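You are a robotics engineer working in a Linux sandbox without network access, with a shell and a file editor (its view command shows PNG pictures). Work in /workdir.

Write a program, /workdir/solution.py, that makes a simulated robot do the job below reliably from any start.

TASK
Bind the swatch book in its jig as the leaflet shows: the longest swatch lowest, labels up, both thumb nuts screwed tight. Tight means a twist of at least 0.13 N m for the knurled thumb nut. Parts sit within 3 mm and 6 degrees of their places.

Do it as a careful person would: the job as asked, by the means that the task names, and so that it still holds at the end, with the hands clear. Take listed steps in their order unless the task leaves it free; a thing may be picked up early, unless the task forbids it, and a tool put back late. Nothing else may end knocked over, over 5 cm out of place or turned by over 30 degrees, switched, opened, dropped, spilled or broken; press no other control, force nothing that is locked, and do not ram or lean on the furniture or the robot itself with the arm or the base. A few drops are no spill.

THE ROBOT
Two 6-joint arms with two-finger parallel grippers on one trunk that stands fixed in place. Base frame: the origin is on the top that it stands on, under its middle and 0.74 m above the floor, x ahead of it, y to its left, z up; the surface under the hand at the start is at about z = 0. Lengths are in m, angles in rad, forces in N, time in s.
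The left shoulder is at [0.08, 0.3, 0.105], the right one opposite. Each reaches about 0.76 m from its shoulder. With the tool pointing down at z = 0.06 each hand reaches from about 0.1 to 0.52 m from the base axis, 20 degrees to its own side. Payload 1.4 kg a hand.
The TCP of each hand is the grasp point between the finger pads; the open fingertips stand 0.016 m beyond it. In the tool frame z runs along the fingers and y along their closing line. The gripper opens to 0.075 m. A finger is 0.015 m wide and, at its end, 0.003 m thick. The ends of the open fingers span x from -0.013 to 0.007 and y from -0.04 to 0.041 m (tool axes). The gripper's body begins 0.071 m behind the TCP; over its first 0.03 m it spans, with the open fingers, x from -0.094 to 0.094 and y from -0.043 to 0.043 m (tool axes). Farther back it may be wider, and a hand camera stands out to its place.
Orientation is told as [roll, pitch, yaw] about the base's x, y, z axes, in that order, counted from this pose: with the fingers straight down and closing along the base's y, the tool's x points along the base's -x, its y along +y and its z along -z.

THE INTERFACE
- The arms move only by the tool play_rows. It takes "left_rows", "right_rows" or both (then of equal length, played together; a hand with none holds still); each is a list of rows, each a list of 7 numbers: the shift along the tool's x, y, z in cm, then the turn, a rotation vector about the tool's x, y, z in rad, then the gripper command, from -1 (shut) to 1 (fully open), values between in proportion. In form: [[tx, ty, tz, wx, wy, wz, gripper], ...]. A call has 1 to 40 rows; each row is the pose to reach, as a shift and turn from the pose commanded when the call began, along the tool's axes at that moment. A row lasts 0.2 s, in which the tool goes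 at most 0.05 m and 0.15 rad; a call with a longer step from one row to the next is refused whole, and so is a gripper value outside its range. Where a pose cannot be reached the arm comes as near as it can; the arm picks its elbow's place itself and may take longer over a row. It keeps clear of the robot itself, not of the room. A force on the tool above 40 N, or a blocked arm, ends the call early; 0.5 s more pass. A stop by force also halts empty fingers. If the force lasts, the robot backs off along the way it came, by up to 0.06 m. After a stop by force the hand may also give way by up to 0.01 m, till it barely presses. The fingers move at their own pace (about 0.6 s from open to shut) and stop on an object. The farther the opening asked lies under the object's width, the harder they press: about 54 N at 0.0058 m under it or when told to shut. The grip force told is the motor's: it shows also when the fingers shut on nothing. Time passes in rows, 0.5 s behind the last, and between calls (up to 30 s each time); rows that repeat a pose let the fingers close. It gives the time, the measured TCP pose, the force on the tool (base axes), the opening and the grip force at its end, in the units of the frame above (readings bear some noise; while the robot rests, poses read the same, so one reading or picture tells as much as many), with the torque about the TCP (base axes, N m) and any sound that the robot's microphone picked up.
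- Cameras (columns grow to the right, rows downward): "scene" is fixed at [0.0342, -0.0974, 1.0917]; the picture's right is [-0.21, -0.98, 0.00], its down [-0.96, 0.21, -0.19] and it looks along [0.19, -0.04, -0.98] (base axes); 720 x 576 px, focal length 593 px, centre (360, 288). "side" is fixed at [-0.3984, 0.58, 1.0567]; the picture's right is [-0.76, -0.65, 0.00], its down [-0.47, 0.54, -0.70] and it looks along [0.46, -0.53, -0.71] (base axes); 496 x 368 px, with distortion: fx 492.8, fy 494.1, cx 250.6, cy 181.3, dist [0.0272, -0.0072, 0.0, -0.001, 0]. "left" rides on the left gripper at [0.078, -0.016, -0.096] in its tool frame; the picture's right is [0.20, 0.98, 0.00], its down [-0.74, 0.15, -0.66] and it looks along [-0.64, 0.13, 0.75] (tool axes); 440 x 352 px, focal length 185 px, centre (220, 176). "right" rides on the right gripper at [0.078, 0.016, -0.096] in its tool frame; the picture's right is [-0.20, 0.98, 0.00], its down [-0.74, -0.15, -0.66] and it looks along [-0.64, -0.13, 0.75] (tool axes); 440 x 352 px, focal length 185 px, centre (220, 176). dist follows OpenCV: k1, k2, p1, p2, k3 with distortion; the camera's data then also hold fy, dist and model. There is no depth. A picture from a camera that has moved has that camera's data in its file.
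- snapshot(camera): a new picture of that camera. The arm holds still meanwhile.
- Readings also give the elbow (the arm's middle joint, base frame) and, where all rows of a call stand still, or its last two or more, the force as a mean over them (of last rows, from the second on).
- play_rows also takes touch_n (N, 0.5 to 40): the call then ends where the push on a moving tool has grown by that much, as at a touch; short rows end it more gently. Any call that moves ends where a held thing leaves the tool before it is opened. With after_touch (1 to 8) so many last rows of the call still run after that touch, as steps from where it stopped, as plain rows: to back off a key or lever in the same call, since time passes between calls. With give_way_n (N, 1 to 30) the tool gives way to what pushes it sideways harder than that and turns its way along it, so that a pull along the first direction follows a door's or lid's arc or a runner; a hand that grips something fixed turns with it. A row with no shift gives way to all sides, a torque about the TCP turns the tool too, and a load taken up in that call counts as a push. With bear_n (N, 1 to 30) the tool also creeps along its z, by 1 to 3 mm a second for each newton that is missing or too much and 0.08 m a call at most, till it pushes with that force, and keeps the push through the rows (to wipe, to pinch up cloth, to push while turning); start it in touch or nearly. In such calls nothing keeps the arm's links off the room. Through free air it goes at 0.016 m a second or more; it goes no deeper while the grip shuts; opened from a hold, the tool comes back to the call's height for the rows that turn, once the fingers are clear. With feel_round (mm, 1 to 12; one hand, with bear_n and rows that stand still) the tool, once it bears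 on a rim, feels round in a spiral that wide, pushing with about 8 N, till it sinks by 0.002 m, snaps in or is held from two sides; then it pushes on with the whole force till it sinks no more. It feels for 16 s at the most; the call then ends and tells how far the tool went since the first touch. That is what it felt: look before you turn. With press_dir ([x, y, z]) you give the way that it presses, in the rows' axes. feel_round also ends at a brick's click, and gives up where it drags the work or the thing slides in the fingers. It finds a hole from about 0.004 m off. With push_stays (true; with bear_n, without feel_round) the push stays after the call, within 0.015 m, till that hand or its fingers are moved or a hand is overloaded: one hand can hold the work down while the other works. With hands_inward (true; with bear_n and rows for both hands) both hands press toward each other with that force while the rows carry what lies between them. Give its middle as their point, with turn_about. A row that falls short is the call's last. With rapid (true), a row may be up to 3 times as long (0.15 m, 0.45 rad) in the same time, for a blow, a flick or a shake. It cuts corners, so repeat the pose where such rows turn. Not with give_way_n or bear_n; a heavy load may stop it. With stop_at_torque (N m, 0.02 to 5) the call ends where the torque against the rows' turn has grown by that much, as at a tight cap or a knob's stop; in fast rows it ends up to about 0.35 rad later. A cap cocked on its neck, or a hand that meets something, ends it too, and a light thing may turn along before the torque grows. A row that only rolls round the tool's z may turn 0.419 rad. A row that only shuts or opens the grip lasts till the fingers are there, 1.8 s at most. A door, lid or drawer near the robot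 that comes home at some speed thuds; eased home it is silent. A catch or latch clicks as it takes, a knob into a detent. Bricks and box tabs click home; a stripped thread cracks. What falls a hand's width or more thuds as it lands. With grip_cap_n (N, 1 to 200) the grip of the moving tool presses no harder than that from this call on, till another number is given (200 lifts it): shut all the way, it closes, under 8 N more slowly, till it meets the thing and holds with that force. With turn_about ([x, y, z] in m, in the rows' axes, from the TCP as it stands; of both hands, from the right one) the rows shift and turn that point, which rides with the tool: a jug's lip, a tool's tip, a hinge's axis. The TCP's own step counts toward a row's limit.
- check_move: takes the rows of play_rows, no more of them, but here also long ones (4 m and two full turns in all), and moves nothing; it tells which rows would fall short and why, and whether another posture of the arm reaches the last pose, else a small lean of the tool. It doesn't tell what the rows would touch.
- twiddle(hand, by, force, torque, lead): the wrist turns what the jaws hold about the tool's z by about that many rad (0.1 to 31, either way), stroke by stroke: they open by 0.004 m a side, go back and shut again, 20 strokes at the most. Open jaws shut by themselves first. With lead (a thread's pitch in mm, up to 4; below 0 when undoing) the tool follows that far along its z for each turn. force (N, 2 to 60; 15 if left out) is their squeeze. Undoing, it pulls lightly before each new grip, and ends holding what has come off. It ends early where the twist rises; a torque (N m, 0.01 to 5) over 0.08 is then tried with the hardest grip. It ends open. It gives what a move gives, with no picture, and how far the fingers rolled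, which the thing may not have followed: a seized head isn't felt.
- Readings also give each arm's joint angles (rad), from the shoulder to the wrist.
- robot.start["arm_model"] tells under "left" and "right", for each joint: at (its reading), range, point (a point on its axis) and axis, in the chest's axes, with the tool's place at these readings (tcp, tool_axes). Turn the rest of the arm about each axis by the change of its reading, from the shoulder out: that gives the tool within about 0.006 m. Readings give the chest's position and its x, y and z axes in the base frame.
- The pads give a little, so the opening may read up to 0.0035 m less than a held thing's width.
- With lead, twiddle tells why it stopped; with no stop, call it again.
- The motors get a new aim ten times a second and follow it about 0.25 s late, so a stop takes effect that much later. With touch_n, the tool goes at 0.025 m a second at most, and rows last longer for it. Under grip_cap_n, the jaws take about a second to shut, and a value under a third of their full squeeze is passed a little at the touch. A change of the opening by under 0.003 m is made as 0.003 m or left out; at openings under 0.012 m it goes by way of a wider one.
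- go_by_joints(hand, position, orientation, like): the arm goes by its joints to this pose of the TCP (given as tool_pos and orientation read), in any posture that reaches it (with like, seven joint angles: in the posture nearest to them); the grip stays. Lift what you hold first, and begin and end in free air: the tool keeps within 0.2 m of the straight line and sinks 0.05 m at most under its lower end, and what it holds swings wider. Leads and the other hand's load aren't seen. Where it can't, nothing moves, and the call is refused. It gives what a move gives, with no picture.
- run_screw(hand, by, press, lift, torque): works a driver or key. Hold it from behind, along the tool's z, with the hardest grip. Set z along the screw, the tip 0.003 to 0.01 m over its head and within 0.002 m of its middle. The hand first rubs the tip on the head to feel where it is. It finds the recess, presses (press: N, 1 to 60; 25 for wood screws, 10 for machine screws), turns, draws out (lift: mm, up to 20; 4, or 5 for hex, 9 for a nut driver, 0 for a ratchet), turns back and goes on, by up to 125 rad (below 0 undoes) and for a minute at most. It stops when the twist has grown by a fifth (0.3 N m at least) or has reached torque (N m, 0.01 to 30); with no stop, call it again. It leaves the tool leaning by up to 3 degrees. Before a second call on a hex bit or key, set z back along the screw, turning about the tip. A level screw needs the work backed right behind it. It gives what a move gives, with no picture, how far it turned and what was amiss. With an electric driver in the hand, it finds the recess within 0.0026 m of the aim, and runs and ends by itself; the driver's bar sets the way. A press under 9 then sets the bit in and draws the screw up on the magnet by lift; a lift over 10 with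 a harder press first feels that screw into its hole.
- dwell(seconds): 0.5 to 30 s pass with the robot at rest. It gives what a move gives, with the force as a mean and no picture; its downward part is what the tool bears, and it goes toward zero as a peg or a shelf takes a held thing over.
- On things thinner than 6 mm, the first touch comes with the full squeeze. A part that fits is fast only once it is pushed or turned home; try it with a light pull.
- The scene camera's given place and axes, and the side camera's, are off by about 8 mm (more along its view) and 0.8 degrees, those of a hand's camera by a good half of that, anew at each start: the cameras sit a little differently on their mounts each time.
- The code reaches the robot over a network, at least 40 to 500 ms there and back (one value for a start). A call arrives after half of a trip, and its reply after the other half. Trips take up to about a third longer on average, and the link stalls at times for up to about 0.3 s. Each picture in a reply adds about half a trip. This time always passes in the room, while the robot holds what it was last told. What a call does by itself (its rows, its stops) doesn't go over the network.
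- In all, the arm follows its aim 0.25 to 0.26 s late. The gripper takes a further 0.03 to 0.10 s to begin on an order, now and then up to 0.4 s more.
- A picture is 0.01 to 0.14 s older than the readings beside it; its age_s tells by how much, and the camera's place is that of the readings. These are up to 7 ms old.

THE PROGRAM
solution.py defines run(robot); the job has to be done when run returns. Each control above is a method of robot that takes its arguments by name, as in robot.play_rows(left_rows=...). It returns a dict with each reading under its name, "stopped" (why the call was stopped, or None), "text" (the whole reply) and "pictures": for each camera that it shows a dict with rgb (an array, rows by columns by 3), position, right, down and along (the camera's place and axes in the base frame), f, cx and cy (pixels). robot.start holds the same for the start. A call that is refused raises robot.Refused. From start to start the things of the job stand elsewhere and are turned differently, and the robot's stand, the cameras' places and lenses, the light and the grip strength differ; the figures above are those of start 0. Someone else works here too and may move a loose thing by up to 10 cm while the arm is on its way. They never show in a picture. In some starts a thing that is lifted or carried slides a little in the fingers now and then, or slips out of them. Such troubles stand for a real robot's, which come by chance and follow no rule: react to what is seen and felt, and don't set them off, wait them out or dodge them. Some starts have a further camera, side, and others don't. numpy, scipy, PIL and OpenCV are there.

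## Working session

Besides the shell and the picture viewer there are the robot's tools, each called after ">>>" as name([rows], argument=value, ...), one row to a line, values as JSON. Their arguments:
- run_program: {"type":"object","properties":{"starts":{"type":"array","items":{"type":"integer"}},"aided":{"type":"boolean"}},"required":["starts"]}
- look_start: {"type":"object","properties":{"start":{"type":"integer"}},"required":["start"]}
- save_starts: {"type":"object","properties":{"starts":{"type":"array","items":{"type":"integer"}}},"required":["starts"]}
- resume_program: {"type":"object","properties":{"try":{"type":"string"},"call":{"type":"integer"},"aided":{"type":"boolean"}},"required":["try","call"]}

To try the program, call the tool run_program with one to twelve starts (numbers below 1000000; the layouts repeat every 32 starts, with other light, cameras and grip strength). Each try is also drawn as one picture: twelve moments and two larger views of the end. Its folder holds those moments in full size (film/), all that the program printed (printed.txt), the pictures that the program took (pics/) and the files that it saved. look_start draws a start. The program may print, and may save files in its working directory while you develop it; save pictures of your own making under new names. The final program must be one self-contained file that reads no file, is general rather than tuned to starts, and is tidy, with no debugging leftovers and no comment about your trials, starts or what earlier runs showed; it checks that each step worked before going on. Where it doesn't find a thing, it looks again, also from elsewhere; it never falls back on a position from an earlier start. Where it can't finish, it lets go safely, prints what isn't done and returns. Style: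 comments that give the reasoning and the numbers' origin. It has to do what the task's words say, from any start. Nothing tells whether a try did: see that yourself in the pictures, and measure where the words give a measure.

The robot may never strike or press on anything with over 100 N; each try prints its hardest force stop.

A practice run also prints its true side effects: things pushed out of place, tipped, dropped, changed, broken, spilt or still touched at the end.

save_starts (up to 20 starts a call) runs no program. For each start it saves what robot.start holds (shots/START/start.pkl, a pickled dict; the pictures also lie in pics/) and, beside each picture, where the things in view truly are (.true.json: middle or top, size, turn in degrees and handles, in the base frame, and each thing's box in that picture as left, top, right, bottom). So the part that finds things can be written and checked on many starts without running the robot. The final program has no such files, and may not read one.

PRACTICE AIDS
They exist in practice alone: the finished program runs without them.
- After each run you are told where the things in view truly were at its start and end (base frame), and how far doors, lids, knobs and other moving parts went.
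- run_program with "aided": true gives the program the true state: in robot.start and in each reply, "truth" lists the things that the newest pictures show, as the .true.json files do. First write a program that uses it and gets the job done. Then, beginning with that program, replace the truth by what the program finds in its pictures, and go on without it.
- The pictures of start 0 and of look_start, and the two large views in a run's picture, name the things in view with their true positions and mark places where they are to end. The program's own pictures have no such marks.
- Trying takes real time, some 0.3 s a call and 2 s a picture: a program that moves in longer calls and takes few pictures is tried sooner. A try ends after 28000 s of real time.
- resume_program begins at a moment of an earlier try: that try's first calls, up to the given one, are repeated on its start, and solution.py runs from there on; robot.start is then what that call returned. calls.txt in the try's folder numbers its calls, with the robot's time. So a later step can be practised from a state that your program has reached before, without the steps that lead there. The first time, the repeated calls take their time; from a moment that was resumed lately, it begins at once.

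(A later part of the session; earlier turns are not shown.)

```bash
cd /workdir && cat src/eyes.py
```

```text
# ---------------------------------------------------------------------------------------------- what is where
def find_near(view, part, T, S, slack, least=0.45):
    """Fits a part that is believed at T (camera frame, covariance S) but may be off by slack along its own axes.

    It gives None unless the part is truly to be seen there."""
    own = np.kron(np.eye(2), T[:3, :3])
    wide = 1.5 * S + own @ np.diag(slack ** 2) @ own.T
    rng = np.random.default_rng(0)
    draws = rng.multivariate_normal(np.zeros(6), wide, 1500) * np.linspace(0, 1.4, 1500)[:, None] ** 0.5
    poses = np.tile(T, (len(draws), 1, 1))
    poses[:, :3, :3] = Rotation.from_rotvec(draws[:, 3:]).as_matrix() @ T[:3, :3]
    poses[:, :3, 3] += draws[:, :3]
    spread = np.minimum(np.sqrt(np.diag(own.T @ wide @ own)), sigmas(5, 4, 0.07, 0.07))
    best = climb(view, part, poses[np.argsort(-score(view, part, poses, 5.0))[:6]], spread)[1][0]
    fits = [Fit(view, part, start, T, wide) for start in (T, best)]
    fit = max(fits, key=lambda fit: fit.agree)
    if fit.agree:
        fit.score = score(view, part, fit.T[None], 2.5)[0]
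        note('  find', part.name, 'score', fit.score, 'agree', fits[0].agree, fits[1].agree, 'off', own.T @ difference(fit.T, T) * [1, 1, 1, 100, 100, 100])  # dev
    # Shadows and like colours can take an edge away; the part is still there if its colours and marks fit well.
    return fit if fit.agree > 0.3 and fit.score > (least if fit.agree > 0.5 else max(least, 0.6)) else None


def find_nut(view, nut, T, S):
    """A nut may stand on a face or lie on its side, turned any way. Gives the nut as it lies and its fit, or None."""
    def trial(shape, yaw):
        fit = find_near(view, shape, T @ flat(0, 0, 0, yaw), S, sigmas(7, 1, 0, 0.2) * shape.freedom + 0.001)
        # Only a clearly better fit overrules what was believed.
        return fit.agree + 0.15 * (shape is nut) if fit else 0, shape, fit

    trials = [trial(nut, 0)]
    if trials[0][0] < 0.95:
        trials += [trial(nut.upright, 0)] + [trial(NutOnSide(nut.upright), k * pi / 6) for k in range(6)]
    agree, shape, fit = max(trials, key=lambda entry: entry[0])
    return shape, (fit if agree > 0.7 else None)


def ink(view, part, T, points, aside, share):
    """How much these points of a card's face stand out from the face beside them; None if they are not in sight."""
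    uv = view.pixel(apply(T, [at_height(points, part.thick), at_height(points + aside, part.thick)]))
    shown = view.shows(uv).all(0)
    if shown.mean() < 0.7:
        return None
    return np.quantile(np.linalg.norm(np.subtract(*lookup(view.tints, uv)), axis=1)[shown], 1 - share)


def word(view, part, T):
    """How much darker a label's word is than the margins 3.5 mm to either side; None if it can't be read."""
    xs = part.x0 + np.arange(1, 13, 0.5)
    uv = view.pixel(apply(T, at_height(grid(xs, np.arange(-19, -2)), part.thick))).reshape(len(xs), -1, 2)
    if view.shows(uv).mean() < 0.9 or np.linalg.norm(uv[-1, 0] - uv[0, 0]) < 6:
        return None
    across = lookup(view.tints, uv)[..., 0].mean(1)
    return ((across[:-14] + across[14:]) / 2 - across[7:-7]).max()


def shows_bore(view, face):
    """Whether the face of a nut, at this pose in the camera's frame, is darker in its middle than all round."""
    circles = [at_height(circle_rim(0, 0, radius, 12), 0) for radius in (0.8, 5.5)]
    middle, ring = lookup(view.tints, view.pixel(apply(face, circles)))[..., 0]
    note('  bore', np.percentile(ring, 20) - middle.mean())  # dev
    return np.percentile(ring, 20) - middle.mean() > 0.15


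def posture(view, part, T):
    """Reads from its print or bore which way up a part lies. Gives it as it lies, and whether its ends are swapped."""
    if isinstance(part, NutOnSide):
        x, y, z = inv(T)[:3, 3]
        face = T @ pose(rot_y(pi / 2), (np.sign(x) * part.x1, 0, part.half))
        return part, abs(x) > 0.4 * hypot(y, z) and shows_bore(view, face) != (x > 0)
    if part in NUTS:
        return part.face_down() if not part.tip and shows_bore(view, T @ flat(0, 0, part.thick)) else part, False
    if part.print and not part.tip:
        # White on a colour stands out by 0.23 or more, and a bare back by 0.13 at most. On the white swatch only the
        # word stands out, by 0.1 or more, and the weave by 0.04 at most.
        least = 0.07 if part.pale else 0.18
        here, there = (word(view, part, U) if part.pale else ink(view, part, U, *part.print)
                       for U in (T, T @ part.end_for_end))
        note('  ink', here, there)  # dev
        if here is not None and here < least:
            return (part, True) if there is not None and there > 1.3 * least else (part.face_down(), False)
    if part is HEADER:
        ends = [ink(view, part, U, *part.print_ends) for U in (T, T @ part.end_for_end)]
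        note('  ends', ends[0], ends[1])  # dev
        return part, None not in ends and ends[1] > ends[0] + 0.1
    return part, False


# From near by the strip scores 0.7 or more, and white labels or the rim of a shadow that pass for it up to 0.64.
SURE = 0.66
# The height of what a part lies on, the standard deviations of that height and of its tilt, and how far it is rolled.
Level = namedtuple('Level', 'z sigma tilt roll', defaults=[0.0])


class Overview:
    """The fixed camera. Like an arm, it gives views, its pose, and the names of what that pose depends on."""

    names = ['scene']

    def __init__(self, robot, belief):
        self.robot, self.belief, self.greys = robot, belief, []

    def camera(self):
        return self.belief['scene']

    def view(self):
        return View(self.robot.snapshot(camera='scene')['pictures']['scene'], self.greys)


class World:
    """Where the parts are: lying about, in a hand or in the book."""

    def __init__(self, belief):
        self.belief = belief
        self.lying, self.bound, self.lost = [], [], set()
        # By name: where a part was last known to be, and what else looked like it when it was first seen.
        self.last, self.doubles = {}, {}
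        self.misses = []
        # Parts that may lie on others, the uppermost last. The white swatch has no slot on the rests.
        self.strays = [SWATCHES[-1]]

    def level(self, count=None):
        """Height of the book's top, or of its first parts, over the board's underside."""
        return sum(part.thick for part in self.bound[:count] if part not in NUTS)

    def post(self, nut):
        """The post that the nut is on, or the next free one."""
        nuts = [part for part in self.bound if part in NUTS]
        return HOLES[nuts.index(nut) if nut in nuts else len(nuts)]

    def hide_nuts(self, view, book):
        for nut in NUTS:
            if nut in self.bound:
                top = POST_TOP - self.level() + nut.thick
                view.hide(book @ flat(*self.post(nut), self.level()), nut.corners(top), 1)

    def hide_brass(self, view, book):
        """Leaves out what could pass for a loose nut: the posts, their nuts and the book's orange and yellow steps."""
        self.hide_nuts(view, book)
        for x, y in HOLES if self.bound else ():
            view.hide(book @ flat(x, y, POST_TOP), [[0, 0, 0], [0, 0, self.level() - POST_TOP]], 2)
        if SWATCHES[5] in self.bound:
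            steps = np.minimum(SWATCHES[4].corners(2 * SWATCHES[4].thick), [SWATCHES[6].x0, np.inf, np.inf])
            view.hide(book @ flat(0, 0, self.level(5)), steps, 1)

    def miss(self, part, T=None):
        """Notes that the part is no longer where it was believed."""
        self.misses.append((part, self.belief[part.name][:2, 3]))
        self.lose(part, T)

    def take(self, part):
        """The part is in a hand. Should it get lost, what merely looked like it must not be taken for it."""
        self.lying.remove(part)
        origin = self.belief[part.name][:2, 3]
        self.misses += [(part, at) for at in self.doubles.pop(part.name, []) if np.linalg.norm(at - origin) > 25]

    def lose(self, part, T=None):
        """From now on the part may lie anywhere, on anything and either way up; most likely it is near the pose T."""
        if T is not None:
            self.belief.mean[part.name], self.last[part.name] = T, T[:2, 3]
        if part in self.lying:
            self.lying.remove(part)
        self.lost.add(part)
        self.strays = [other for other in self.strays if other != part] + [part.upright]

    def where(self, name):
        """The book's and the leaflet's poses are kept in the jig's frame, so that they follow its corrections."""
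        return self.belief[JIG.name] @ self.belief[name] if name in ('book', LEAFLET.name) else self.belief[name]

    def seen_by(self, eye, name):
        return inv(eye.camera()) @ self.where(name)

    def sight(self, eye, name):
        """What predicts a thing's pose in a camera's frame, and the entries of the belief that this depends on."""
        return (lambda: self.seen_by(eye, name)), eye.names + [name] + [JIG.name] * (name == 'book')

    def refine(self, eye, view, part):
        T, S = self.belief.spread(*self.sight(eye, part.name))
        fit = Fit(view, part, T, T, S, (2, 1.5, 1.5))
        if fit.agree > 0.4:
            self.belief.learn(*self.sight(eye, part.name), fit)

    def find_jig(self, eye, view, least_score):
        """Finds the jig and the leaflet in a scene picture; tells whether it did."""
        # The task puts the scene camera's errors at 8 mm, more along its view, and 0.8 degrees.
        self.belief.restart('scene', view.T, sigmas(10, 14, 0.016, 0.016))
        found = search(view, view.T, JIG, 0)
        if not found or found[0][0] < least_score:
            return False
        T = found[0][1]
        T = flat(*T[:2, 3], 0, (yaw_of(T) + pi / 2) % pi - pi / 2)
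        self.belief.restart(JIG.name, T, sigmas(40, 0.2, 0.001, 0.3))
        self.refine(eye, view, JIG)
        self.belief.restart('book', BOOK_IN_JIG, np.zeros(6))
        # The leaflet stands behind the jig.
        jig = self.seen_by(eye, JIG.name)
        places, yaws = grid(range(140, 260, 10), range(-120, 121, 10)), np.arange(-3, 4) * 0.03
        poses = np.array([jig @ flat(x, y, 0, yaw) @ LEAFLET.SLANT for x, y in places for yaw in yaws])
        sheet = poses[score(view, LEAFLET, poses, 8.0).argmax()]
        axes = np.kron(np.eye(2), jig[:3, :3])
        fit = Fit(view, LEAFLET, sheet, sheet, axes @ np.diag(sigmas(10, 0.1, 0.001, 0.05) ** 2) @ axes.T, (6, 5, 4, 3))
        self.belief.restart(LEAFLET.name, inv(jig) @ (fit.T if fit.agree else sheet), np.zeros(6))
        note('jig', found[0][0], self.belief[JIG.name][:3, 3], yaw_of(T), 'leaflet', self.belief[LEAFLET.name][:3, 3])  # dev
        return True

    def candidates(self, eye, view, part, on_others):
        """Places at which the view may show the part, each with its score, its level and the part as it lies there.

        What is known is left out of the view, unless the part may have fallen on it."""
        view, book = copy(view), self.where('book')
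        view.hidden = view.hidden.copy()
        view.hide(self.seen_by(eye, LEAFLET.name), LEAFLET.corners())
        if part in NUTS:
            self.hide_brass(view, self.seen_by(eye, 'book'))
        for other in self.lying:
            if not on_others or np.linalg.norm(np.subtract(other.colours[0], part.colours[0])) < 0.35:
                view.hide(self.seen_by(eye, other.name), other.corners(POST_TOP if other is BOARD else None), 1)
        on_book_too = bool(self.bound) and on_others and (part not in NUTS or STRIP in self.bound)
        if self.bound and not on_book_too:
            view.hide(self.seen_by(eye, 'book'), BOARD.corners(POST_TOP), 1)
        if part in self.strays:
            low = Level(0 if part in NUTS else 7, 7, 0.12)
        else:
            low = Level(0 if part in NUTS or part is BOARD else REST_TOP, 0.3, 0.003)
        # Bright metal looks like many things, so at first the strip is sought only where it is expected.
        searches = [(part, low, None)] if on_others or part is not STRIP else []
        if part.name in self.last:
            # Only a hand comes near enough to tell a card that leans or stands on its edge.
            rolls = (0.9, 1.5) if part in STACK and part is not STRIP and isinstance(eye, Arm) else ()
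            searches += [(part, low._replace(roll=roll), self.last[part.name]) for roll in (0, *rolls)]
            if part is STRIP and on_others:
                searches.append((STRIP_ON_EDGE, low, self.last[part.name]))
        if part in NUTS and on_others:
            searches.append((part.glinting(view.glare), low, None))
        if on_book_too:
            searches.append((part, Level(JIG_TOP + (self.level() + POST_TOP) / 2, 20, 0.2), book[:2, 3]))
        for shape, level, around in searches:
            lies = part if part in NUTS else shape
            for fits, T in search(view, eye.camera(), shape, level.z, around, level.roll):
                on_book = on_book_too and BOARD.bears(book, part, T)
                if on_book == (level.z != low.z):
                    # The book's white step and its row of labels have about the strip's size and colour.
                    on_labels = part is STRIP and on_book and (inv(book) @ T)[0, 3] < HEADER.x0
                    yield fits - 0.1 * (shape is not part or on_labels or level.roll > 0), T, level, lies

    def find_on_table(self, eye, view, part, on_others, least_shown, least_score):
        """Searches the whole table for the part, and counts it as lying at the best place if that is good enough."""
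        camera, found = eye.camera(), []
        for fits, T, level, lies in self.candidates(eye, view, part, on_others):
            if view.shows(view.pixel(apply(inv(camera) @ T, at_height(lies.rim, 0)))).mean() >= least_shown:
                # A place where the hand has looked in vain counts for less, one near the last known for more.
                fits -= 0.2 * (1 - 0.5 ** self.missed_at(part, T))
                if part.name in self.last:
                    fits += 0.15 * np.exp(-np.sum((T[:2, 3] - self.last[part.name]) ** 2) / 150 ** 2) - 0.05
                found.append((fits, T, level, lies))
        fits, T, level, part = max(found, key=lambda entry: entry[0], default=(0, np.eye(4), None, part))
        note('scene', eye.names[0], part.name, fits, T[:3, 3], yaw_of(T), type(part).__name__, level.roll if level else '')  # dev
        if fits < least_score:
            return
        if part.name not in self.belief.mean:
            doubles = self.doubles[part.name] = []
            for other, U, _, _ in found:
                apart = not part.covers(T, apply(U, at_height(part.face, 0)), 0).any()
                if other > 0.55 and apart and all(np.linalg.norm(U[:2, 3] - at) > 25 for at in doubles):
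                    doubles.append(U[:2, 3])
            # The strip shares the header's rest.
            for known in (part, STRIP) if part is HEADER else (part,):
                self.last.setdefault(known.name, T[:2, 3])
        place, yaw = T[:3, 3], yaw_of(T)
        if level.z < JIG_TOP and not level.roll and JIG.bears(self.belief[JIG.name], part, T):
            level = level._replace(z=JIG_TOP + 2, sigma=2.5)
            place = place + (camera[:3, 3] - place) * (level.z - place[2]) / (camera[2, 3] - place[2])
        if not part.two_ended:
            # From so far, the header and the strip are taken to lie the way round that they last did.
            was = yaw_of(self.belief.mean.get(part.name, self.belief[JIG.name]))
            yaw = was + (yaw - was + pi / 2) % pi - pi / 2
        unsure = sigmas(40, level.sigma, level.tilt, 0.3) * part.freedom
        self.belief.restart(part.name, T if level.roll else flat(*place[:2], level.z, yaw), unsure)
        self.refine(eye, view, part)
        # The hand does not see the far end of a long swatch, but a white label on a colour shows even from here.
        if part in self.lost and part in SWATCHES and not part.pale:
            part, swapped = posture(view, part, self.seen_by(eye, part.name))
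            if swapped:
                self.belief.mean[part.name] = self.belief[part.name] @ part.end_for_end
        self.lying.append(part)

    def missed_at(self, part, T):
        """How often the part has been sought in vain within 25 mm of T."""
        return sum(other == part and np.linalg.norm(T[:2, 3] - at) < 25 for other, at in self.misses)

    def as_it_lies(self, part):
        return self.lying[self.lying.index(part)]

    def overlap(self, a, b, room):
        return any(one.covers(self.belief[one.name], apply(self.belief[two.name], at_height(two.rim, 0)), room).any()
                   for one, two in ((a, b), (b, a)))

    def lies_on(self, part):
        """A stray part that has to go before this one can be lifted or, for the jig, before it can be used."""
        later = self.strays[self.strays.index(part) + 1:] if part in self.strays else self.strays
        return next((other for other in later[::-1] if other in self.lying and self.overlap(other, part, 3)), None)

    def in_the_way(self, part, points):
        """What these points of the gripper would meet: the jig with the book in it, or else a lying part."""
        things = [(JIG, self.belief[JIG.name])]
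        things += [(other, self.where('book') @ flat(0, 0, self.level(count))) for count, other in enumerate(self.bound)
                   if other not in NUTS]
        for other, T in things + [(other, self.belief[other.name]) for other in self.lying if other != part]:
            heights = apply(inv(T), points)[:, 2]
            # The fingertips reach a little under a card, and heights err: what it lies on must not count.
            met = other.covers(T, points, 2) & (heights < other.thick - 4)
            if other == BOARD:
                met |= POSTS.covers(T, points, 12) & (heights < POST_TOP + 6)
            if met.any():
                return other if other in self.lying else JIG
        return None

    def hide_strays(self, arm, view, part):
        for other in self.strays:
            if other != part and other in self.lying:
                view.hide(self.seen_by(arm, other.name), other.corners())

    def see_lying(self, arm, part):
        """Measures from the hand how the part lies. It is a trouble if it is gone or lies another way up or round."""
        view, was_steep = arm.view(), part.steep(self.belief[part.name])
        predict, names = self.sight(arm, part.name)
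        T, S = self.belief.spread(predict, names)
        if part in NUTS:
            self.hide_brass(view, self.seen_by(arm, 'book'))
            seen, fit = find_nut(view, part, T, S)
        else:
            # A card that has fallen may lean on the edge of a rest or of the book.
            slacks = [sigmas(7, 2, 0.02, 0.08)] + [sigmas(10, 8, 0.25, 0.2)] * (part in self.lost)
            least = SURE - 0.05 * self.missed_at(part, self.belief[part.name]) if part == STRIP else 0.45
            fits = [fit for slack in slacks if (fit := find_near(view, part, T, S, slack, least))]
            seen, fit = part, max(fits, key=lambda fit: fit.agree + 0.1 * (fit is fits[0]), default=None)
        if not fit:
            self.miss(part)
            raise Trouble(f'the {part.name} is not where it was')
        seen, swapped = posture(view, seen, fit.T) if part in self.lost or part is HEADER else (seen, False)
        if seen is not part or swapped or not self.belief.learn(predict, names, fit):
            note('  moved', self.belief.surprise)  # dev
            fit.T = fit.T @ seen.end_for_end if swapped else fit.T
            self.belief.restart(part.name, arm.camera() @ fit.T, sigmas(20, 8, 0.1, 0.3) * seen.freedom)
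            self.belief.learn(predict, names, fit)
        if fit.score > SURE:
            self.last[part.name] = self.belief[part.name][:2, 3]
        if seen is not part or swapped or part.steep(self.belief[part.name]) != was_steep:
            self.lying[self.lying.index(part)] = seen
            note('POSTURE', part.name, type(seen).__name__, seen.tip, swapped, 'tilt', np.degrees(acos(self.belief[part.name][2, 2])), level=0)  # dev
            raise Trouble(f'the {part.name} lies another way than it seemed')

    def see_held(self, arm, view):
        """Measures how the part sits in the fingers, where it may have slid or swung."""
        def predict():
            return inv(self.belief[arm.mount]) @ self.belief['held']

        part, names = arm.held, [arm.mount, 'held']
        self.belief.loosen('held', [0.12, 0.03, 0.08, 0.0005, 0.003, 0.0005])
        slack = np.array([3, 0.3, 2, 0.006, 0.06, 0.006])
        fit = find_near(view, part, *self.belief.spread(predict, names), slack)
        fit = fit or find_near(view, part, *self.belief.spread(predict, names), 4 * slack)
        if fit and fit.agree > 0.5 and not self.belief.learn(predict, names, fit, 16):
            note('  slid', self.belief.surprise)  # dev
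            self.belief.loosen('held', slack)
            self.belief.learn(predict, names, fit, np.inf)
        note('  held', self.belief['held'][:3, 3], rotvec(self.belief['held'][:3, :3] @ DOWN) * 100, self.belief.surprise)  # dev
        for hull in part.hulls():
            view.hide(predict(), hull, 3)
        return fit is not None

    def see_book(self, arm, view):
        """Places the hand against the jig, and the posts in the jig."""
        predict, names = self.sight(arm, 'book')
        self.hide_nuts(view, predict())
        shown = view.hidden.copy()
        self.hide_strays(arm, view, JIG)
        if self.bound:
            for hull in BOARD.hulls():
                view.hide(predict(), hull, 2)
            for count, part in enumerate(self.bound[1:len(STACK) + 1], 1):
                view.hide(predict() @ flat(0, 0, self.level(count)), part.corners(), 3)
        jig = self.sight(arm, JIG.name)
        # A held part leaves too little of the jig in sight for a search, but its long sides still place the hand.
        fit = find_near(view, JIG, *self.belief.spread(*jig), sigmas(1, 1, 0.005, 0.005), 0 if arm.held else 0.45)
        seen = bool(fit) and fit.agree > 0.5 and self.belief.learn(*jig, fit)
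        if not seen and fit and fit.agree > 0.8:
            # So clear a sight of the jig is right, and it is the arm that stands further off than its model allows.
            self.belief.loosen(arm.jitter, 3 * arm.JITTER)
            seen = self.belief.learn(*jig, fit)
        note('  jig', seen, self.belief.surprise)  # dev
        view.hidden = shown
        if self.bound and not arm.held:
            T, S = self.belief.spread(predict, names)
            shape = Posts(self.level())
            fit = Fit(view, shape, T, T, S + np.diag(sigmas(0.5, 0.3, 0.002, 0.01) ** 2), (3, 2, 1.5))
            if fit.agree > 0.5:
                self.belief.learn(predict, names, fit)
            if fit.agree: note('  posts', fit.agree, self.belief.surprise, difference(self.belief['book'], BOOK_IN_JIG) * [1, 1, 1, 100, 100, 100])  # dev
        return seen

    def see_in_place(self, arm, view, part):
        """Whether the part lies on top of the book, or the board in the jig."""
        T, S = self.belief.spread(*self.sight(arm, 'book'))
        T = T @ flat(0, 0, self.level())
        fit = find_near(view, part, T, S, sigmas(1.5, 2, 0.03, 0.03))
        off = difference(inv(T) @ fit.T, np.eye(4)) if fit else np.full(6, 99.0)
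        note('  in place', part.name, 'off', off * [1, 1, 1, 100, 100, 100])  # dev
        # A board that has missed its seat lies 6 mm higher, or tilts by 0.032 rad with one end on a fence. A card can
        # only be on both posts or far off, but a dark one's far end is hard to tell from the dark one under it.
        if part is BOARD:
            return (np.abs(off) < [3.5, 3.5, 2.5, 0.035, 0.023, 0.035]).all()
        return (np.abs(off) < sigmas(5, 9, 0.1, 0.08)).all() and off[2] < (POST_TOP - self.level()) / 2
```

```bash
cd /workdir && cat src/parts.py | sed -n 1,520p
```

```text
# ---------------------------------------------------------------------------------------------- parts
# A part's frame has its origin on its underside midway between the two holes, and x towards the binding end.
HOLES = np.array([[-22.5, 0.0], [22.5, 0.0]])
# Heights: the posts over the board's underside, the jig's fences over its bed, that bed and the rests over the table.
POST_TOP, FENCE, JIG_TOP, REST_TOP = 49.6, 5.8, 10.0, 12.0
# The book's frame is the board's, which lies midway between the fences with its hole on the jig's pin.
BOOK_IN_JIG = flat(41.5, 0, JIG_TOP)
# Colours are lists of tints. Brass needs three: in shade, in light and near a glint.
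WHITE, NAVY, WOOD = [(0.2, 0.01, 0.0)], [(-0.66, -0.03, -0.24)], [(-0.08, 0.19, 0.29)]
BRASS = [(-0.58, 0.25, 0.97), (-0.15, 0.13, 0.75), (0.2, 0.0, 0.47)]


def box_rim(x0, x1, half, step):
    """Points round a rectangle, each with its outward normal: x, y, nx, ny."""
    corners = np.array([[x0, -half], [x1, -half], [x1, half], [x0, half], [x0, -half]], float)
    return np.vstack([line_rim(a, b, step) for a, b in zip(corners, corners[1:])])


def line_rim(a, b, step):
    length = np.linalg.norm(b - a)
    way = (b - a) / length
    at = np.linspace(2.5, length - 2.5, max(int(length / step), 3))
    return np.c_[a + at[:, None] * way, np.tile([way[1], -way[0]], (len(at), 1))]


def circle_rim(x, y, radius, count):
    a = np.arange(count) * 2 * pi / count
    return np.c_[x + radius * np.cos(a), y + radius * np.sin(a), np.cos(a), np.sin(a)]


def at_height(xy, z):
    return np.c_[np.asarray(xy, float)[:, :2], np.broadcast_to(z, len(xy))]


def grid(xs, ys):
    return np.array([(x, y) for x in xs for y in ys], float)


class Part:
    """A flat part with two holes. Subclasses change the outline and the marks."""

    # Whether its ends can be told apart from afar, the turns at which the hand may take it, and which parts of its
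    # pose are estimated.
    two_ended, turns, freedom = True, (0, pi), np.ones(6)
    # The angle by which a part that lies the wrong way up has to be tipped before it topples.
    tip = 0.0
    # Where a card leans by more than this, the lower finger meets the table and the hand only stands it on its edge.
    steepest = radians(35)

    def __init__(self, name, x0, x1, width, thick, colours, shade=0.28):
        self.name, self.x0, self.x1, self.half, self.thick = name, x0, x1, width / 2, thick
        self.upright, self.widths = self, (width,)
        self.colours, self.shade = colours, shade
        # A part as grey as the table is told from it by its edges and holes alone.
        self.pale = colours[0][0] > -0.5 and np.abs(colours[0][1:]).max() < 0.1
        self.rim = box_rim(x0, x1, self.half, 4.0)
        self.bores, self.rings = [circle_rim(x, y, 3.6, 16) for x, y in HOLES], []
        self.face = grid(np.linspace(x0 + 20, x1 - 5, 8), np.array([-0.6, -0.3, 0.3, 0.6]) * self.half)
        self.spots = HOLES
        self.marks, self.print = [], None
        # Where along it the pads may go, best first, and how far the fingertips reach under it.
        self.grips, self.reach_below = (0, -12, -30, -50), 1.5
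        # The points that have to come to their places.
        self.guides = at_height(HOLES, 0)
        self.end_for_end = flat(x0 + x1, 0, 0, pi)

    def __eq__(self, other):
        """A part stays the same part whichever way up it lies."""
        return isinstance(other, Part) and self.name == other.name

    def __hash__(self):
        return hash(self.name)

    def face_down(self):
        """The card on its face. Taken by one end and stood on the other, it topples from 3 degrees past upright."""
        card = copy(self)
        card.tip, card.marks, card.grips = radians(98), [], (self.x0 + 6, self.x1 - 6) + self.grips
        return card

    def steep(self, T):
        return T[2, 2] < cos(self.steepest)

    def normal(self, T):
        return T[:3, 2]

    def covers(self, T, points, room):
        """Which of the points lie over or under the part at the pose T."""
        x, y, _ = apply(inv(T), points).T
        return (x > self.x0 - room) & (x < self.x1 + room) & (np.abs(y) < self.half + room)

    def bears(self, T, other, U):
        """Whether most of another part, at the pose U, lies over this one at the pose T."""
        return self.covers(T, apply(U, at_height(other.face, 0)), 0).mean() > 0.4

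    def corners(self, top=None):
        xy = grid((self.x0, self.x1), (-self.half, self.half))
        return np.vstack([at_height(xy, 0), at_height(xy, top or self.thick)])

    def hulls(self):
        return [self.corners()]

    def probes(self, poses, gap):
        """Points just inside the rim, just outside it, and on the face: where the colours are read."""
        rim = self.rim[::max(len(self.rim) // 36, 1)]
        step = gap * rim[:, 2:]
        return [at_height(xy, self.thick) for xy in (rim[:, :2] - step, rim[:, :2] + step, self.face)]

    def outline(self, eye):
        """Edge points, their directions and, where a side wall shows, the wall's upper edge."""
        def facing(rim):
            sight = eye[:2] - rim[:, :2]
            return (sight * rim[:, 2:]).sum(1) / np.hypot(*sight.T)

        # Seen at a slant a hole is a lens between its near upper and its far lower rim; its corners are left out.
        walled = np.vstack([self.rim] + [(bore * [1, 1, -1, -1])[np.abs(facing(bore)) > 0.5] for bore in self.bores])
        rim = np.vstack([walled] + self.rings)
        upper = at_height(rim, self.thick)
        points = upper.copy()
        points[:len(walled)][facing(walled) > 0, 2] = 0
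        return points, np.c_[-rim[:, 3], rim[:, 2], np.zeros(len(rim))], upper


class Swatch(Part):
    """A sample card with a white label at its free end."""

    def __init__(self, name, length, colour, shade=0.28):
        super().__init__(name + ' swatch', 35.5 - length, 35.5, 54, 4, [colour], shade)
        self.marks = [(at_height(grid((self.x0 + 4, self.x0 + 10), (-20, -12, -4)), 4), WHITE)]
        # Points on the label, the way from there to the plain face, and the share of them that has to stand out.
        self.print = grid(self.x0 + np.arange(4.5, 8), np.arange(-20, -1)), (10, 0), 0.5


class Header(Part):
    """The printed card over the swatches. Only its print tells which way round it lies."""

    two_ended = False

    def __init__(self):
        super().__init__('header card', -35.5, 35.5, 56, 3, NAVY)
        self.grips = (0, -12, 12)
        self.face = np.vstack([grid(np.linspace(-12, 12, 5), (-6, 0, 6)), grid((-31, 31), np.linspace(-22, 22, 5))])
        # Of its two lines of print only the one at -y is long enough to reach these ends.
        self.print, self.print_ends = [(grid(xs, (-21, -19, -17)), (0, 9), 0.3)
                                       for xs in (range(-18, 19), (-24.5, -23.5, 24, 25))]


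class Strip(Part):
    """The metal bar under the nuts. It mirrors what is over it, so its brightness counts for little."""

    # By its ends it can be taken even where it leans.
    two_ended, steepest = False, radians(60)

    def __init__(self):
        super().__init__('binding strip', -34, 34, 18, 4, [(-0.1, 0.02, 0.0)], 0.5)
        self.grips = (0,)
        self.face = grid(np.linspace(-15, 15, 6), (-4, 0, 4))

    def by_ends(self):
        """The strip as it is taken where there is no room at its sides, such as between the ribs of its rest."""
        strip = copy(self)
        strip.turns, strip.widths = (pi / 2, -pi / 2), (self.x1 - self.x0,)
        return strip


class StripOnEdge(Part):
    """The strip as it stands on a long edge. Its faces mirror what is round it, and only its bright top stands out."""

    two_ended, freedom = False, np.array([1, 1, 1, 0.001, 0.001, 1])

    def __init__(self, strip):
        super().__init__(strip.name, strip.x0, strip.x1, strip.thick, 2 * strip.half, [(0.1, 0.02, 0.02)], 0.4)
        self.upright, self.bores, self.spots = strip, [], np.zeros((0, 2))
        self.face = grid(np.linspace(self.x0 + 2, self.x1 - 2, 14), (0,))

    def steep(self, T):
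        return True

    def normal(self, T):
        return T[:3, 1]

    def probes(self, poses, gap):
        top, aside = at_height(self.face, self.thick), [0, self.half + gap, 0]
        return [np.vstack([top, top]), np.vstack([top + aside, top - aside]), top]

    def outline(self, eye):
        top = at_height(self.rim, self.thick)
        return top, super().outline(eye)[1], top


class Posts(Part):
    """The board's brass posts, whose tips stay in sight when the swatches hide the board."""

    def __init__(self, foot):
        super().__init__('back board', -25, 25, 5, POST_TOP, BRASS)
        self.foot = foot

    def outline(self, eye):
        """Both sides of each post, 5 mm thick, and the far rim of its chamfered tip."""
        points, ways = [], []
        for x, y in HOLES:
            away = atan2(y - eye[1], x - eye[0])
            for a in (away + pi / 2, away - pi / 2):
                for z in np.linspace(self.foot + 3, POST_TOP - 1.5, 6):
                    points.append((x + 2.5 * cos(a), y + 2.5 * sin(a), z))
                    ways.append((0, 0, 1))
            for a in away + np.linspace(-0.7, 0.7, 4):
                points.append((x + 1.9 * cos(a), y + 1.9 * sin(a), POST_TOP))
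                ways.append((-sin(a), cos(a), 0))
        return np.array(points), np.array(ways, float), np.array(points)


class Board(Part):
    """The back board with its two posts. Its one hole goes over the jig's pin."""

    def __init__(self):
        super().__init__('back board', -142.5, 59.5, 60, 3.6, NAVY)
        self.spots = np.array([[49.5, 0.0]])
        self.bores = [circle_rim(*self.spots[0], 4.0, 16)]
        self.marks = [(at_height(HOLES, 46), BRASS)]
        self.grips, self.reach_below = (-40, -20, -60, -5, -78), 1.2
        self.guides = at_height(grid((-130, 49.5), (0,)), 0)

    def hulls(self):
        post = np.array([(x, y, z) for x, y in grid((-3, 3), (-3, 3)) for z in (0, POST_TOP)])
        return [self.corners()] + [post + foot for foot in at_height(HOLES, 0)]

    def outline(self, eye):
        return [np.vstack(both) for both in zip(super().outline(eye), Posts(self.thick).outline(eye))]


class Nut(Part):
    """A knurled cap nut that stands on its bore. Its frame has its origin on its axis."""

    # No picture tells how it is turned, and hardly how it is tilted, so these angles are kept fixed.
    two_ended, turns, freedom = False, np.arange(12) * pi / 6, np.repeat((1, 0.001), 3)

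    def __init__(self, name):
        # Under the hand its bright top mirrors the black gripper and turns brown.
        super().__init__(name, -9.85, 9.85, 19.7, 13, BRASS + [(-1.2, 0.24, 0.9), (-1.7, 0.25, 0.78)], 0.3)
        self.rim, self.bores, self.spots = circle_rim(0, 0, 9.85, 28), [], np.zeros((0, 2))
        self.face = np.vstack([circle_rim(0, 0, 5.5, 8)[:, :2], [[0, 0]]])
        self.grips, self.reach_below, self.guides = (0,), -4.0, np.zeros((1, 3))

    def face_down(self):
        """The nut with its bore up. By its proportions it topples on to its side from 57 degrees."""
        nut = copy(self)
        nut.tip = radians(72)
        return nut

    def glinting(self, glare):
        """The nut as it looks from where its top mirrors a lamp: from pale yellow to the camera's brightest white."""
        nut = copy(self)
        nut.colours, nut.shade, nut.pale = list(map(tuple, np.linspace(glare, BRASS[2], 3))), 0.1, True
        return nut

    def probes(self, poses, gap):
        # It is nearly as tall as it is wide: its outline runs along the near lower rim and the far upper one.
        eyes = -np.einsum('nji,nj->ni', poses[:, :3, :2], poses[:, :3, 3])
        up = np.sign(self.half - eyes @ self.rim[:, 2:].T)[..., None] * [0, 0, 1]
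        # Its knurled wall is dark, so the inner points keep well away from the outline.
        return [at_height(self.rim[:, 2:] * (self.half + step), self.thick / 2) + up * (self.thick / 2 + step)
                for step in (-min(1.8 * gap, 5.5), gap / 2 + 1.5)] + [at_height(self.face, self.thick / 2)]

    def outline(self, eye):
        points, ways, _ = super().outline(eye)
        # Both rims are chamfered.
        points[:, 2] = np.clip(points[:, 2], 0.7, self.thick - 0.7)
        return points, ways, points


class NutOnSide(Part):
    """A nut that lies on its knurl, with its bore towards x. It topples on to that face from 33 degrees."""

    two_ended, turns, freedom, tip = False, np.arange(4) * pi / 2, np.array([1, 1, 1, 0.001, 0.001, 1]), radians(60)

    def __init__(self, nut):
        super().__init__(nut.name, -nut.thick / 2, nut.thick / 2, 2 * nut.half, 2 * nut.half, nut.colours, nut.shade)
        self.upright, self.widths, self.face, self.spots = nut, (2 * nut.half, nut.thick), nut.face, nut.spots
        self.grips, self.reach_below, self.guides = (0,), -5.0, nut.guides

    def probes(self, poses, gap):
        return [points + [0, 0, self.half - self.x1] for points in self.upright.probes(poses, gap)]

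    def outline(self, eye):
        """The outline is two lines along the knurl, and the rims where just one of face and knurl is in sight."""
        middle, radial = np.array([0, 0, self.half]), at_height(circle_rim(0, 0, 1, 20), 0)[:, [2, 0, 1]]
        sight = eye - middle
        knurl = radial @ sight > self.half
        rims = np.vstack([self.half * radial[knurl != (end * sight[0] > self.x1)] + [(self.x1 - 0.7) * end, 0, 0]
                          for end in (1, -1)])
        angles = atan2(sight[2], sight[1]) + np.array([-1, 1]) * acos(min(self.half / hypot(*sight[1:]), 1))
        lines = [(x, self.half * cos(a), self.half * sin(a)) for a in angles for x in np.linspace(-4.5, 4.5, 5)]
        points = np.vstack([rims, lines]) + middle
        return points, np.vstack([np.cross([1, 0, 0], rims) / self.half, np.tile([1, 0, 0], (len(lines), 1))]), points


class Jig(Part):
    """The wooden jig, with a round mark at each corner. Its origin is under its middle, and x is towards the pin."""

    two_ended = False

    def __init__(self):
        super().__init__('jig', -120.65, 120.65, 103.3, JIG_TOP, WOOD)
        self.spots = grid((-111.1, 111.1), (-45.2, 45.2))
        self.bores, self.rings = [], [circle_rim(x, y, 4.2, 12) for x, y in self.spots]
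        self.face = grid(np.linspace(-100, 100, 12), (-44, 44))


class Leaflet(Part):
    """An A3 sheet on a slant. Its frame has its origin on the middle of its lower edge, and x up the sheet."""

    two_ended = False
    SLANT = pose(rot_y(-radians(59.2)), (0, 0, 2))

    def __init__(self):
        super().__init__('leaflet', 0, 297, 420, 0.5, WHITE)
        self.bores, self.spots = [], np.zeros((0, 2))
        self.face = self.rim[:, :2] - 4 * self.rim[:, 2:]


class Fingers:
    """The outline of the two fingers in the tool's frame."""

    # x, distance outwards from the pad, z: from the far foot of the pad over the tip to the back of the finger.
    LINE = np.array([[-44.6, 1.6, -29.8], [-6.1, -0.4, 13.6], [6.6, 0.1, 15.8],
                     [6.6, 3.0, 14.4], [6.9, 7.5, -12.2], [7.0, 21.4, -45.8]])
    HULL = np.vstack([LINE, [[-70, 0, -58], [8, -0.5, -60], [8, 25, -54], [8, 23, -75]]])

    def __init__(self, opening):
        self.opening = opening

    def both(self, points):
        return [points * [1, side, 1] + [0, side * self.opening / 2, 0] for side in (1, -1)]

    def outline(self, eye=None):
        points, ways = [], []
        for line, side in zip(self.both(self.LINE), (1, -1)):
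            for a, b, count in zip(line, line[1:], (14, 3, 1, 6, 12)):
                points.append(a + np.linspace(0, 1, count + 2)[1:-1, None] * (b - a))
                ways.append(np.tile(side * (b - a) / np.linalg.norm(b - a), (count, 1)))
        return np.vstack(points), np.vstack(ways), np.vstack(points)


# In the leaflet's order, each with its length and its tint.
SWATCHES = [Swatch('black', 172, (-0.87, 0.02, -0.04)), Swatch('blue', 160, (-0.42, -0.26, -0.52)),
            Swatch('green', 148, (-0.58, -0.53, 0.35)), Swatch('red', 136, (-0.58, 0.94, -0.1)),
            Swatch('orange', 124, (-0.35, 0.53, 0.6)), Swatch('yellow', 112, (-0.25, 0.14, 0.97)),
            Swatch('pink', 100, (0.02, 0.35, -0.16)), Swatch('white', 88, WHITE[0], 0.2)]
BOARD, POSTS, HEADER, STRIP, JIG, LEAFLET = Board(), Posts(0), Header(), Strip(), Jig(), Leaflet()
STRIP_ON_EDGE = StripOnEdge(STRIP)
NUTS = [Nut('first thumb nut'), Nut('second thumb nut')]
STACK = SWATCHES + [HEADER, STRIP]
# Strong colours are found first and then left out, so that they can't be taken for the dull ones.
SEARCH_ORDER = SWATCHES[1:7] + [BOARD, SWATCHES[0], SWATCHES[7], HEADER, STRIP] + NUTS


# ---------------------------------------------------------------------------------------------- finding
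def score(view, part, poses, gap=3.0):
    """How well the part fits the picture at each pose (camera frame): 0 to 1.

    The rim tells most, then the face's colour, then holes and marks. What is out of sight gets a middling value."""
    def seen(points):
        x, y, z = np.moveaxis(points, -1, 0).astype(np.float32)
        u, v, depth = (row[:, :1] * x + row[:, 1:2] * y + row[:, 2:3] * z + row[:, 3:] for row in projection)
        uv = cv2.merge([u / np.maximum(depth, 1), v / np.maximum(depth, 1)])
        return uv, cv2.remap(view.hidden, uv, None, cv2.INTER_NEAREST, borderValue=1) == 0

    def contrast(a, b):
        d = cv2.transform(np.square(lookup(view.tints, a) - lookup(view.tints, b)), np.ones((1, 3)))
        return d / (d + 0.1 ** 2)

    def mean(values, ok, doubt, unseen):
        return ((values * ok).sum(1) + doubt * unseen) / (ok.sum(1) + doubt)

    projection = np.einsum('ij,njk->ink', view.K, poses[:, :3]).astype(np.float32)
    like = view.likeness(part.colours, part.shade)
    (inner, ok_inner), (outer, ok_outer), (face, ok_face) = map(seen, part.probes(poses, gap))
    edge = lookup(like, inner) * contrast(inner, outer)
    if not part.pale:
        edge *= 1 - 0.7 * lookup(like, outer)
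    if part is STRIP_ON_EDGE:
        # Any border has a contrast, but only a bright line is darker on both sides.
        edge *= np.clip((lookup(view.tints, inner) - lookup(view.tints, outer))[..., 0] / 0.08, 0, 1)
        edge = np.minimum(edge, np.roll(edge, len(part.face), axis=1))
    total = 0.55 * mean(edge, ok_inner & ok_outer, 0.15 * edge.shape[1], 0.2)
    total += 0.25 * mean(lookup(like, face), ok_face, 1, 0.2)
    weight = 0.8
    if len(part.spots):
        spot, ok_spot = seen(at_height(part.spots, part.thick))
        beside = [contrast(spot, seen(at_height(part.spots + way, part.thick))[0])
                  for way in ([-7, 0], [0, -6], [0, 6])]
        share = 0.35 if part.pale else 0.15
        total += share * mean(np.min(beside, axis=0), ok_spot, 0.2, 0.4)
        weight += share
    for points, colour in part.marks:
        mark, ok_mark = seen(points)
        total += 0.12 * mean(lookup(view.likeness(colour, 0.45), mark), ok_mark, 0.2, 0.4)
        weight += 0.12
    return total / weight


def shaken(poses, steps):
    """Poses moved by steps along and about their own axes."""
    D = np.tile(np.eye(4), (len(steps), 1, 1))
    D[:, :3, :3] = Rotation.from_rotvec(steps[:, 3:]).as_matrix()
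    D[:, :3, 3] = steps[:, :3]
    return poses @ D


def climb(view, part, poses, spread, rounds=12, tries=40):
    """Improves each pose by ever smaller random steps; returns scores and poses, best first."""
    rng = np.random.default_rng(0)
    for k in range(rounds):
        steps = rng.normal(size=(len(poses), tries, 6)) * spread * 0.8 ** k
        steps *= rng.uniform(0.2, 1, (len(poses), tries, 1))
        steps[:, 0] = 0
        trial = shaken(np.repeat(poses, tries, 0), steps.reshape(-1, 6))
        scores = score(view, part, trial, 4.0 if k < rounds // 3 else 2.5).reshape(len(poses), tries)
        poses = trial[scores.argmax(1) + tries * np.arange(len(poses))]
    order = np.argsort(-scores.max(1))
    return scores.max(1)[order], poses[order]


def search(view, camera, part, z, around=None, roll=0.0):
    """Looks for a part at about height z, flat or rolled up on a long edge, anywhere or within 130 mm of a place.

    Gives (score, pose in the base frame) for the best places, best first."""
    step = 4.0 if part.half < 12 else 7.0
    if around is None:
        middles = grid(np.arange(-40, 760, step), np.arange(-800, 800, step))
    else:
        middles = grid(np.arange(-130, 131, step), np.arange(-130, 131, step))
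        middles = middles[np.hypot(*middles.T) <= 130] + around
    to_camera, rolled = inv(camera), pose(rot_x(roll), (0, 0, part.half * sin(roll)))
    # A place is worth a try if the colour there is right, or if it is out of sight and the rest may show.
    ring = middles[:, None] + circle_rim(0, 0, 0.5 * part.half, 6)[:, :2]
    uv = view.pixel(apply(to_camera, np.dstack([ring, np.full(ring.shape[:2], z + rolled[2, 3] + part.thick)])))
    ok = view.shows(uv)
    keep = (np.where(ok, lookup(view.likeness(part.colours, part.shade), uv), 0.5 * (around is not None)).mean(1) > 0.3)
    if part.pale:
        keep &= np.where(ok, lookup(view.busy(), uv), 1).mean(1) > 0.5
    middles = middles[keep]
    yaws = [0.0] if part in NUTS else np.arange(0, 2 * pi if roll else pi, min(0.26, 16 / (part.x1 - part.x0)))
    ends = (0, pi) if part.two_ended else (0,)
    if not len(middles):
        return []
    from_middle = flat(-(part.x0 + part.x1) / 2, 0, 0)
    scores, turns = np.zeros(len(middles)), np.zeros(len(middles))
    for yaw in yaws:
        for first in range(0, len(middles), 4000):
            some = slice(first, first + 4000)
            poses = np.tile(flat(0, 0, z, yaw), (len(middles[some]), 1, 1))
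            poses[:, :2, 3] = middles[some]
            trial = score(view, part, to_camera @ poses @ rolled @ from_middle, step * 0.7)
            turns[some] = np.where(trial > scores[some], yaw, turns[some])
            scores[some] = np.maximum(trial, scores[some])
    starts = []
    while len(starts) < 14 * len(ends) and scores.max() > 0.1:
        k = scores.argmax()
        starts += [to_camera @ flat(*middles[k], z, turns[k]) @ rolled @ pose(rot_z(end)) @ from_middle for end in ends]
        scores[np.hypot(*(middles - middles[k]).T) < 1.6 * step] = 0
    if not starts:
        return []
    spread = sigmas(5, 4, 0.1, 0.1) if roll else sigmas(5, 0, 0, 0.1) * part.freedom
    scores, poses = climb(view, part, np.array(starts), spread)
    return [(s, camera @ T) for s, T in zip(scores, poses)]


class Fit:
    """Moves the pose T (camera frame) till the shape's outline lies on the picture's edges.

    It holds the pose, the information H and the gradient g that the edges give there, and how well they agree."""

    def __init__(self, view, shape, T, prior, covariance, reaches=(4, 3, 2, 1.5)):
        self.agree = 0.0
        # A seventh unknown is how far blur and sharpening shift every edge to its bright side: about 0.2 px.
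        stiffness = np.pad(np.linalg.inv(covariance), (0, 1))
        bias = 0.0
        for reach in reaches:
            points, ways, upper = shape.outline(inv(T)[:3, 3])
            X = apply(T, points)
            uv = view.pixel(X)
            ok = view.shows(uv) & (X[:, 2] > 20)
            if ok.sum() < 10:
                return
            points, uv = points[ok], uv[ok]
            tangent = view.pixel(X[ok] + 0.1 * ways[ok] @ T[:3, :3].T) - uv
            normal = tangent[:, ::-1] * [-1, 1] / (np.linalg.norm(tangent, axis=1, keepdims=True) + 1e-9)
            offset, strength, bright = find_edges(view, uv, normal, reach)
            # A side wall a pixel or two wide blurs into the edge, and a faint edge is noisy.
            wall = np.abs(((view.pixel(apply(T, upper[ok])) - uv) * normal).sum(1))
            sigma = np.sqrt(0.25 ** 2 + (0.5 * np.minimum(wall, 2)) ** 2 + (5 / (strength + 1e-3)) ** 2)
            found = uv + offset[:, None] * normal
            for _ in range(3):
                X = apply(T, points)
                miss = ((view.pixel(X) - found) * normal).sum(1) + bias * bright
                pull = normal * view.focal / X[:, 2:]
                pull = np.c_[pull, -(pull * X[:, :2]).sum(1) / X[:, 2]]
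                J = np.c_[pull, np.cross(X - T[:3, 3], pull), bright]
                weight = 1 / sigma ** 2 / (1 + (miss / (sigma * reach / 1.5)) ** 2) ** 2
                H, g = J.T @ (J * weight[:, None]), -J.T @ (weight * miss)
                H[6, 6] += 0.2 ** -2
                g[6] -= bias * 0.2 ** -2
                step = np.linalg.solve(H + stiffness, g + stiffness @ np.r_[difference(prior, T), 0])
                T, bias, g = moved(T, step[:6]), bias + step[6], g - H @ step
        coupling = H[6, :6] / H[6, 6]
        self.T, self.H, self.g = T, H[:6, :6] - np.outer(coupling, H[6, :6]), g[:6] - coupling * g[6]
        # Edges along and across the part are counted apart: a card slid lengthwise still fits its long sides.
        good = (np.abs(miss) < 0.4 + 1.2 * np.minimum(sigma, 1)) & (strength > 8)
        shares = np.c_[ways[ok, 1] ** 2, 1 - ways[ok, 1] ** 2]
        self.agree = ((good @ shares + 3 * good.mean()) / (shares.sum(0) + 3)).min()
        view.trace.append((shape, view.pixel(apply(T, points)), good, miss, bias, points))  # dev
```

```bash
cd /workdir && cat sub.py x_old.py x_one.py && cat src/dev.py
```

```text
def sub(path, old, new, count=1):
    s=open(path).read()
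    assert s.count(old)>=1, (path, old[:60])
    open(path,'w').write(s.replace(old,new,count))
_restore = restore
def restore(robot, blob):
    job = _restore(robot, blob)
    if not job.world.last:
        job.world.last = {p.name: job.belief[p.name][:2, 3] for p in ALL if p.name in job.belief.mean}
        job.free_torques = getattr(job, 'free_twists', [])
    return job
class Enough(Exception): pass
LIMIT = [260]
_get = Recorder.__getattr__
def _limited(s, name):
    if len(CALLS) > LIMIT[0]: raise Enough()
    return _get(s, name)
Recorder.__getattr__ = _limited
_accept = Job.accept
def accept(self, arm, view, part):
    if _accept(self, arm, view, part): note('DONE', part.name, level=0); raise Enough()
    return False
Job.accept = accept


# dev hooks
import pickle, time, traceback, zlib
NOTES, VIEWS, CALLS, STATES = [], [], [], {}
def fmt(x):
    if isinstance(x, (np.ndarray, list, tuple)): return '[' + ' '.join(fmt(v) for v in np.ravel(x)) + ']'
    if isinstance(x, (float, np.floating)): return f'{x:.2f}' if abs(x) < 2 else f'{x:.1f}'
    return str(x)
def note(*a, level=1):
    NOTES.append((level, len(CALLS), ' '.join(map(fmt, a))))
def keep_view(view):
    VIEWS.append((len(CALLS), view.trace))
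ALL = [BOARD] + STACK + NUTS
def pack(x, job):
    if isinstance(x, Part): return ('#part', (ALL.index(x), 0 if x is x.upright else 1 if isinstance(x, NutOnSide) else 2))
    if isinstance(x, Table): return ('#table', x.__dict__)
    if isinstance(x, Arm): return ('#arm', job.arms.index(x))
    if isinstance(x, (list, tuple, set)): return type(x)(pack(v, job) for v in x)
    if isinstance(x, dict): return {k: pack(v, job) for k, v in x.items() if k not in ('robot', 'belief', 'room', 'world', 'arms', 'overview', 'pictures', 'truth', 'sweeps')}
    return x
def unpack(x, job):
    if isinstance(x, tuple) and len(x) == 2 and isinstance(x[0], str) and x[0] == '#table':
        t = Table.__new__(Table); t.__dict__.update(x[1]); return t
    if isinstance(x, tuple) and len(x) == 2 and isinstance(x[0], str) and x[0] == '#part' and isinstance(x[1], tuple):
        part = ALL[x[1][0]]; return (lambda: part, lambda: NutOnSide(part), part.face_down)[x[1][1]]()
    if isinstance(x, tuple) and len(x) == 2 and isinstance(x[0], str) and x[0][0] == '#': return (ALL if x[0] == '#part' else job.arms)[x[1]]
    if isinstance(x, (list, tuple, set)): return type(x)(unpack(v, job) for v in x)
    if isinstance(x, dict): return {k: unpack(v, job) for k, v in x.items()}
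    return x
BASE = [0]
def checkpoint(job, part):
    STATES[ALL.index(part) if isinstance(part, Part) else part] = (BASE[0] + len(CALLS), zlib.compress(pickle.dumps([pack(o.__dict__, job) for o in (job, job.belief, job.world, *job.arms)])))
def restore(robot, blob):
    state = pickle.loads(zlib.decompress(blob)); robot.start = state[3]['reply']; job = Job(robot)
    for o, d in zip((job, job.belief, job.world, *job.arms), state): o.__dict__.update(unpack(d, job))
    return job
class Recorder:
    def __init__(s, robot): s.r = robot; s.start = robot.start; s.Refused = robot.Refused
    def __getattr__(s, name):
        def call(**kw):
            try: reply = getattr(s.r, name)(**kw)
            except s.r.Refused as e:
                CALLS.append((name, kw, {'refused': str(e)})); raise
            CALLS.append((name, kw, {k: ({c: {a: b for a, b in p.items() if a != 'rgb'} for c, p in v.items()} if k == 'pictures' else v) for k, v in reply.items()}))
            return reply
        return call
real_run = run
def run(robot):
    try: real_run(Recorder(robot))
    except Exception:
        note('CRASH', traceback.format_exc()[-700:], level=0)
    finally:
        start = {k: v for k, v in robot.start.items() if k != 'pictures'}
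        pickle.dump(dict(start=start, calls=CALLS, states=STATES, notes=NOTES, views=[(n, [(t[0].__class__.__name__,) + t[1:] for t in tr]) for n, tr in VIEWS]), open('log.pkl', 'wb'))
        open('notes.txt', 'w').write('\n'.join(f'{l} {n} {t}' for l, n, t in NOTES) + '\n')
        print('calls', len(CALLS), 'troubles', sum(t.startswith('TROUBLE') for _, _, t in NOTES), [t[-150:] for _, _, t in NOTES if t.startswith('CRASH')])
```

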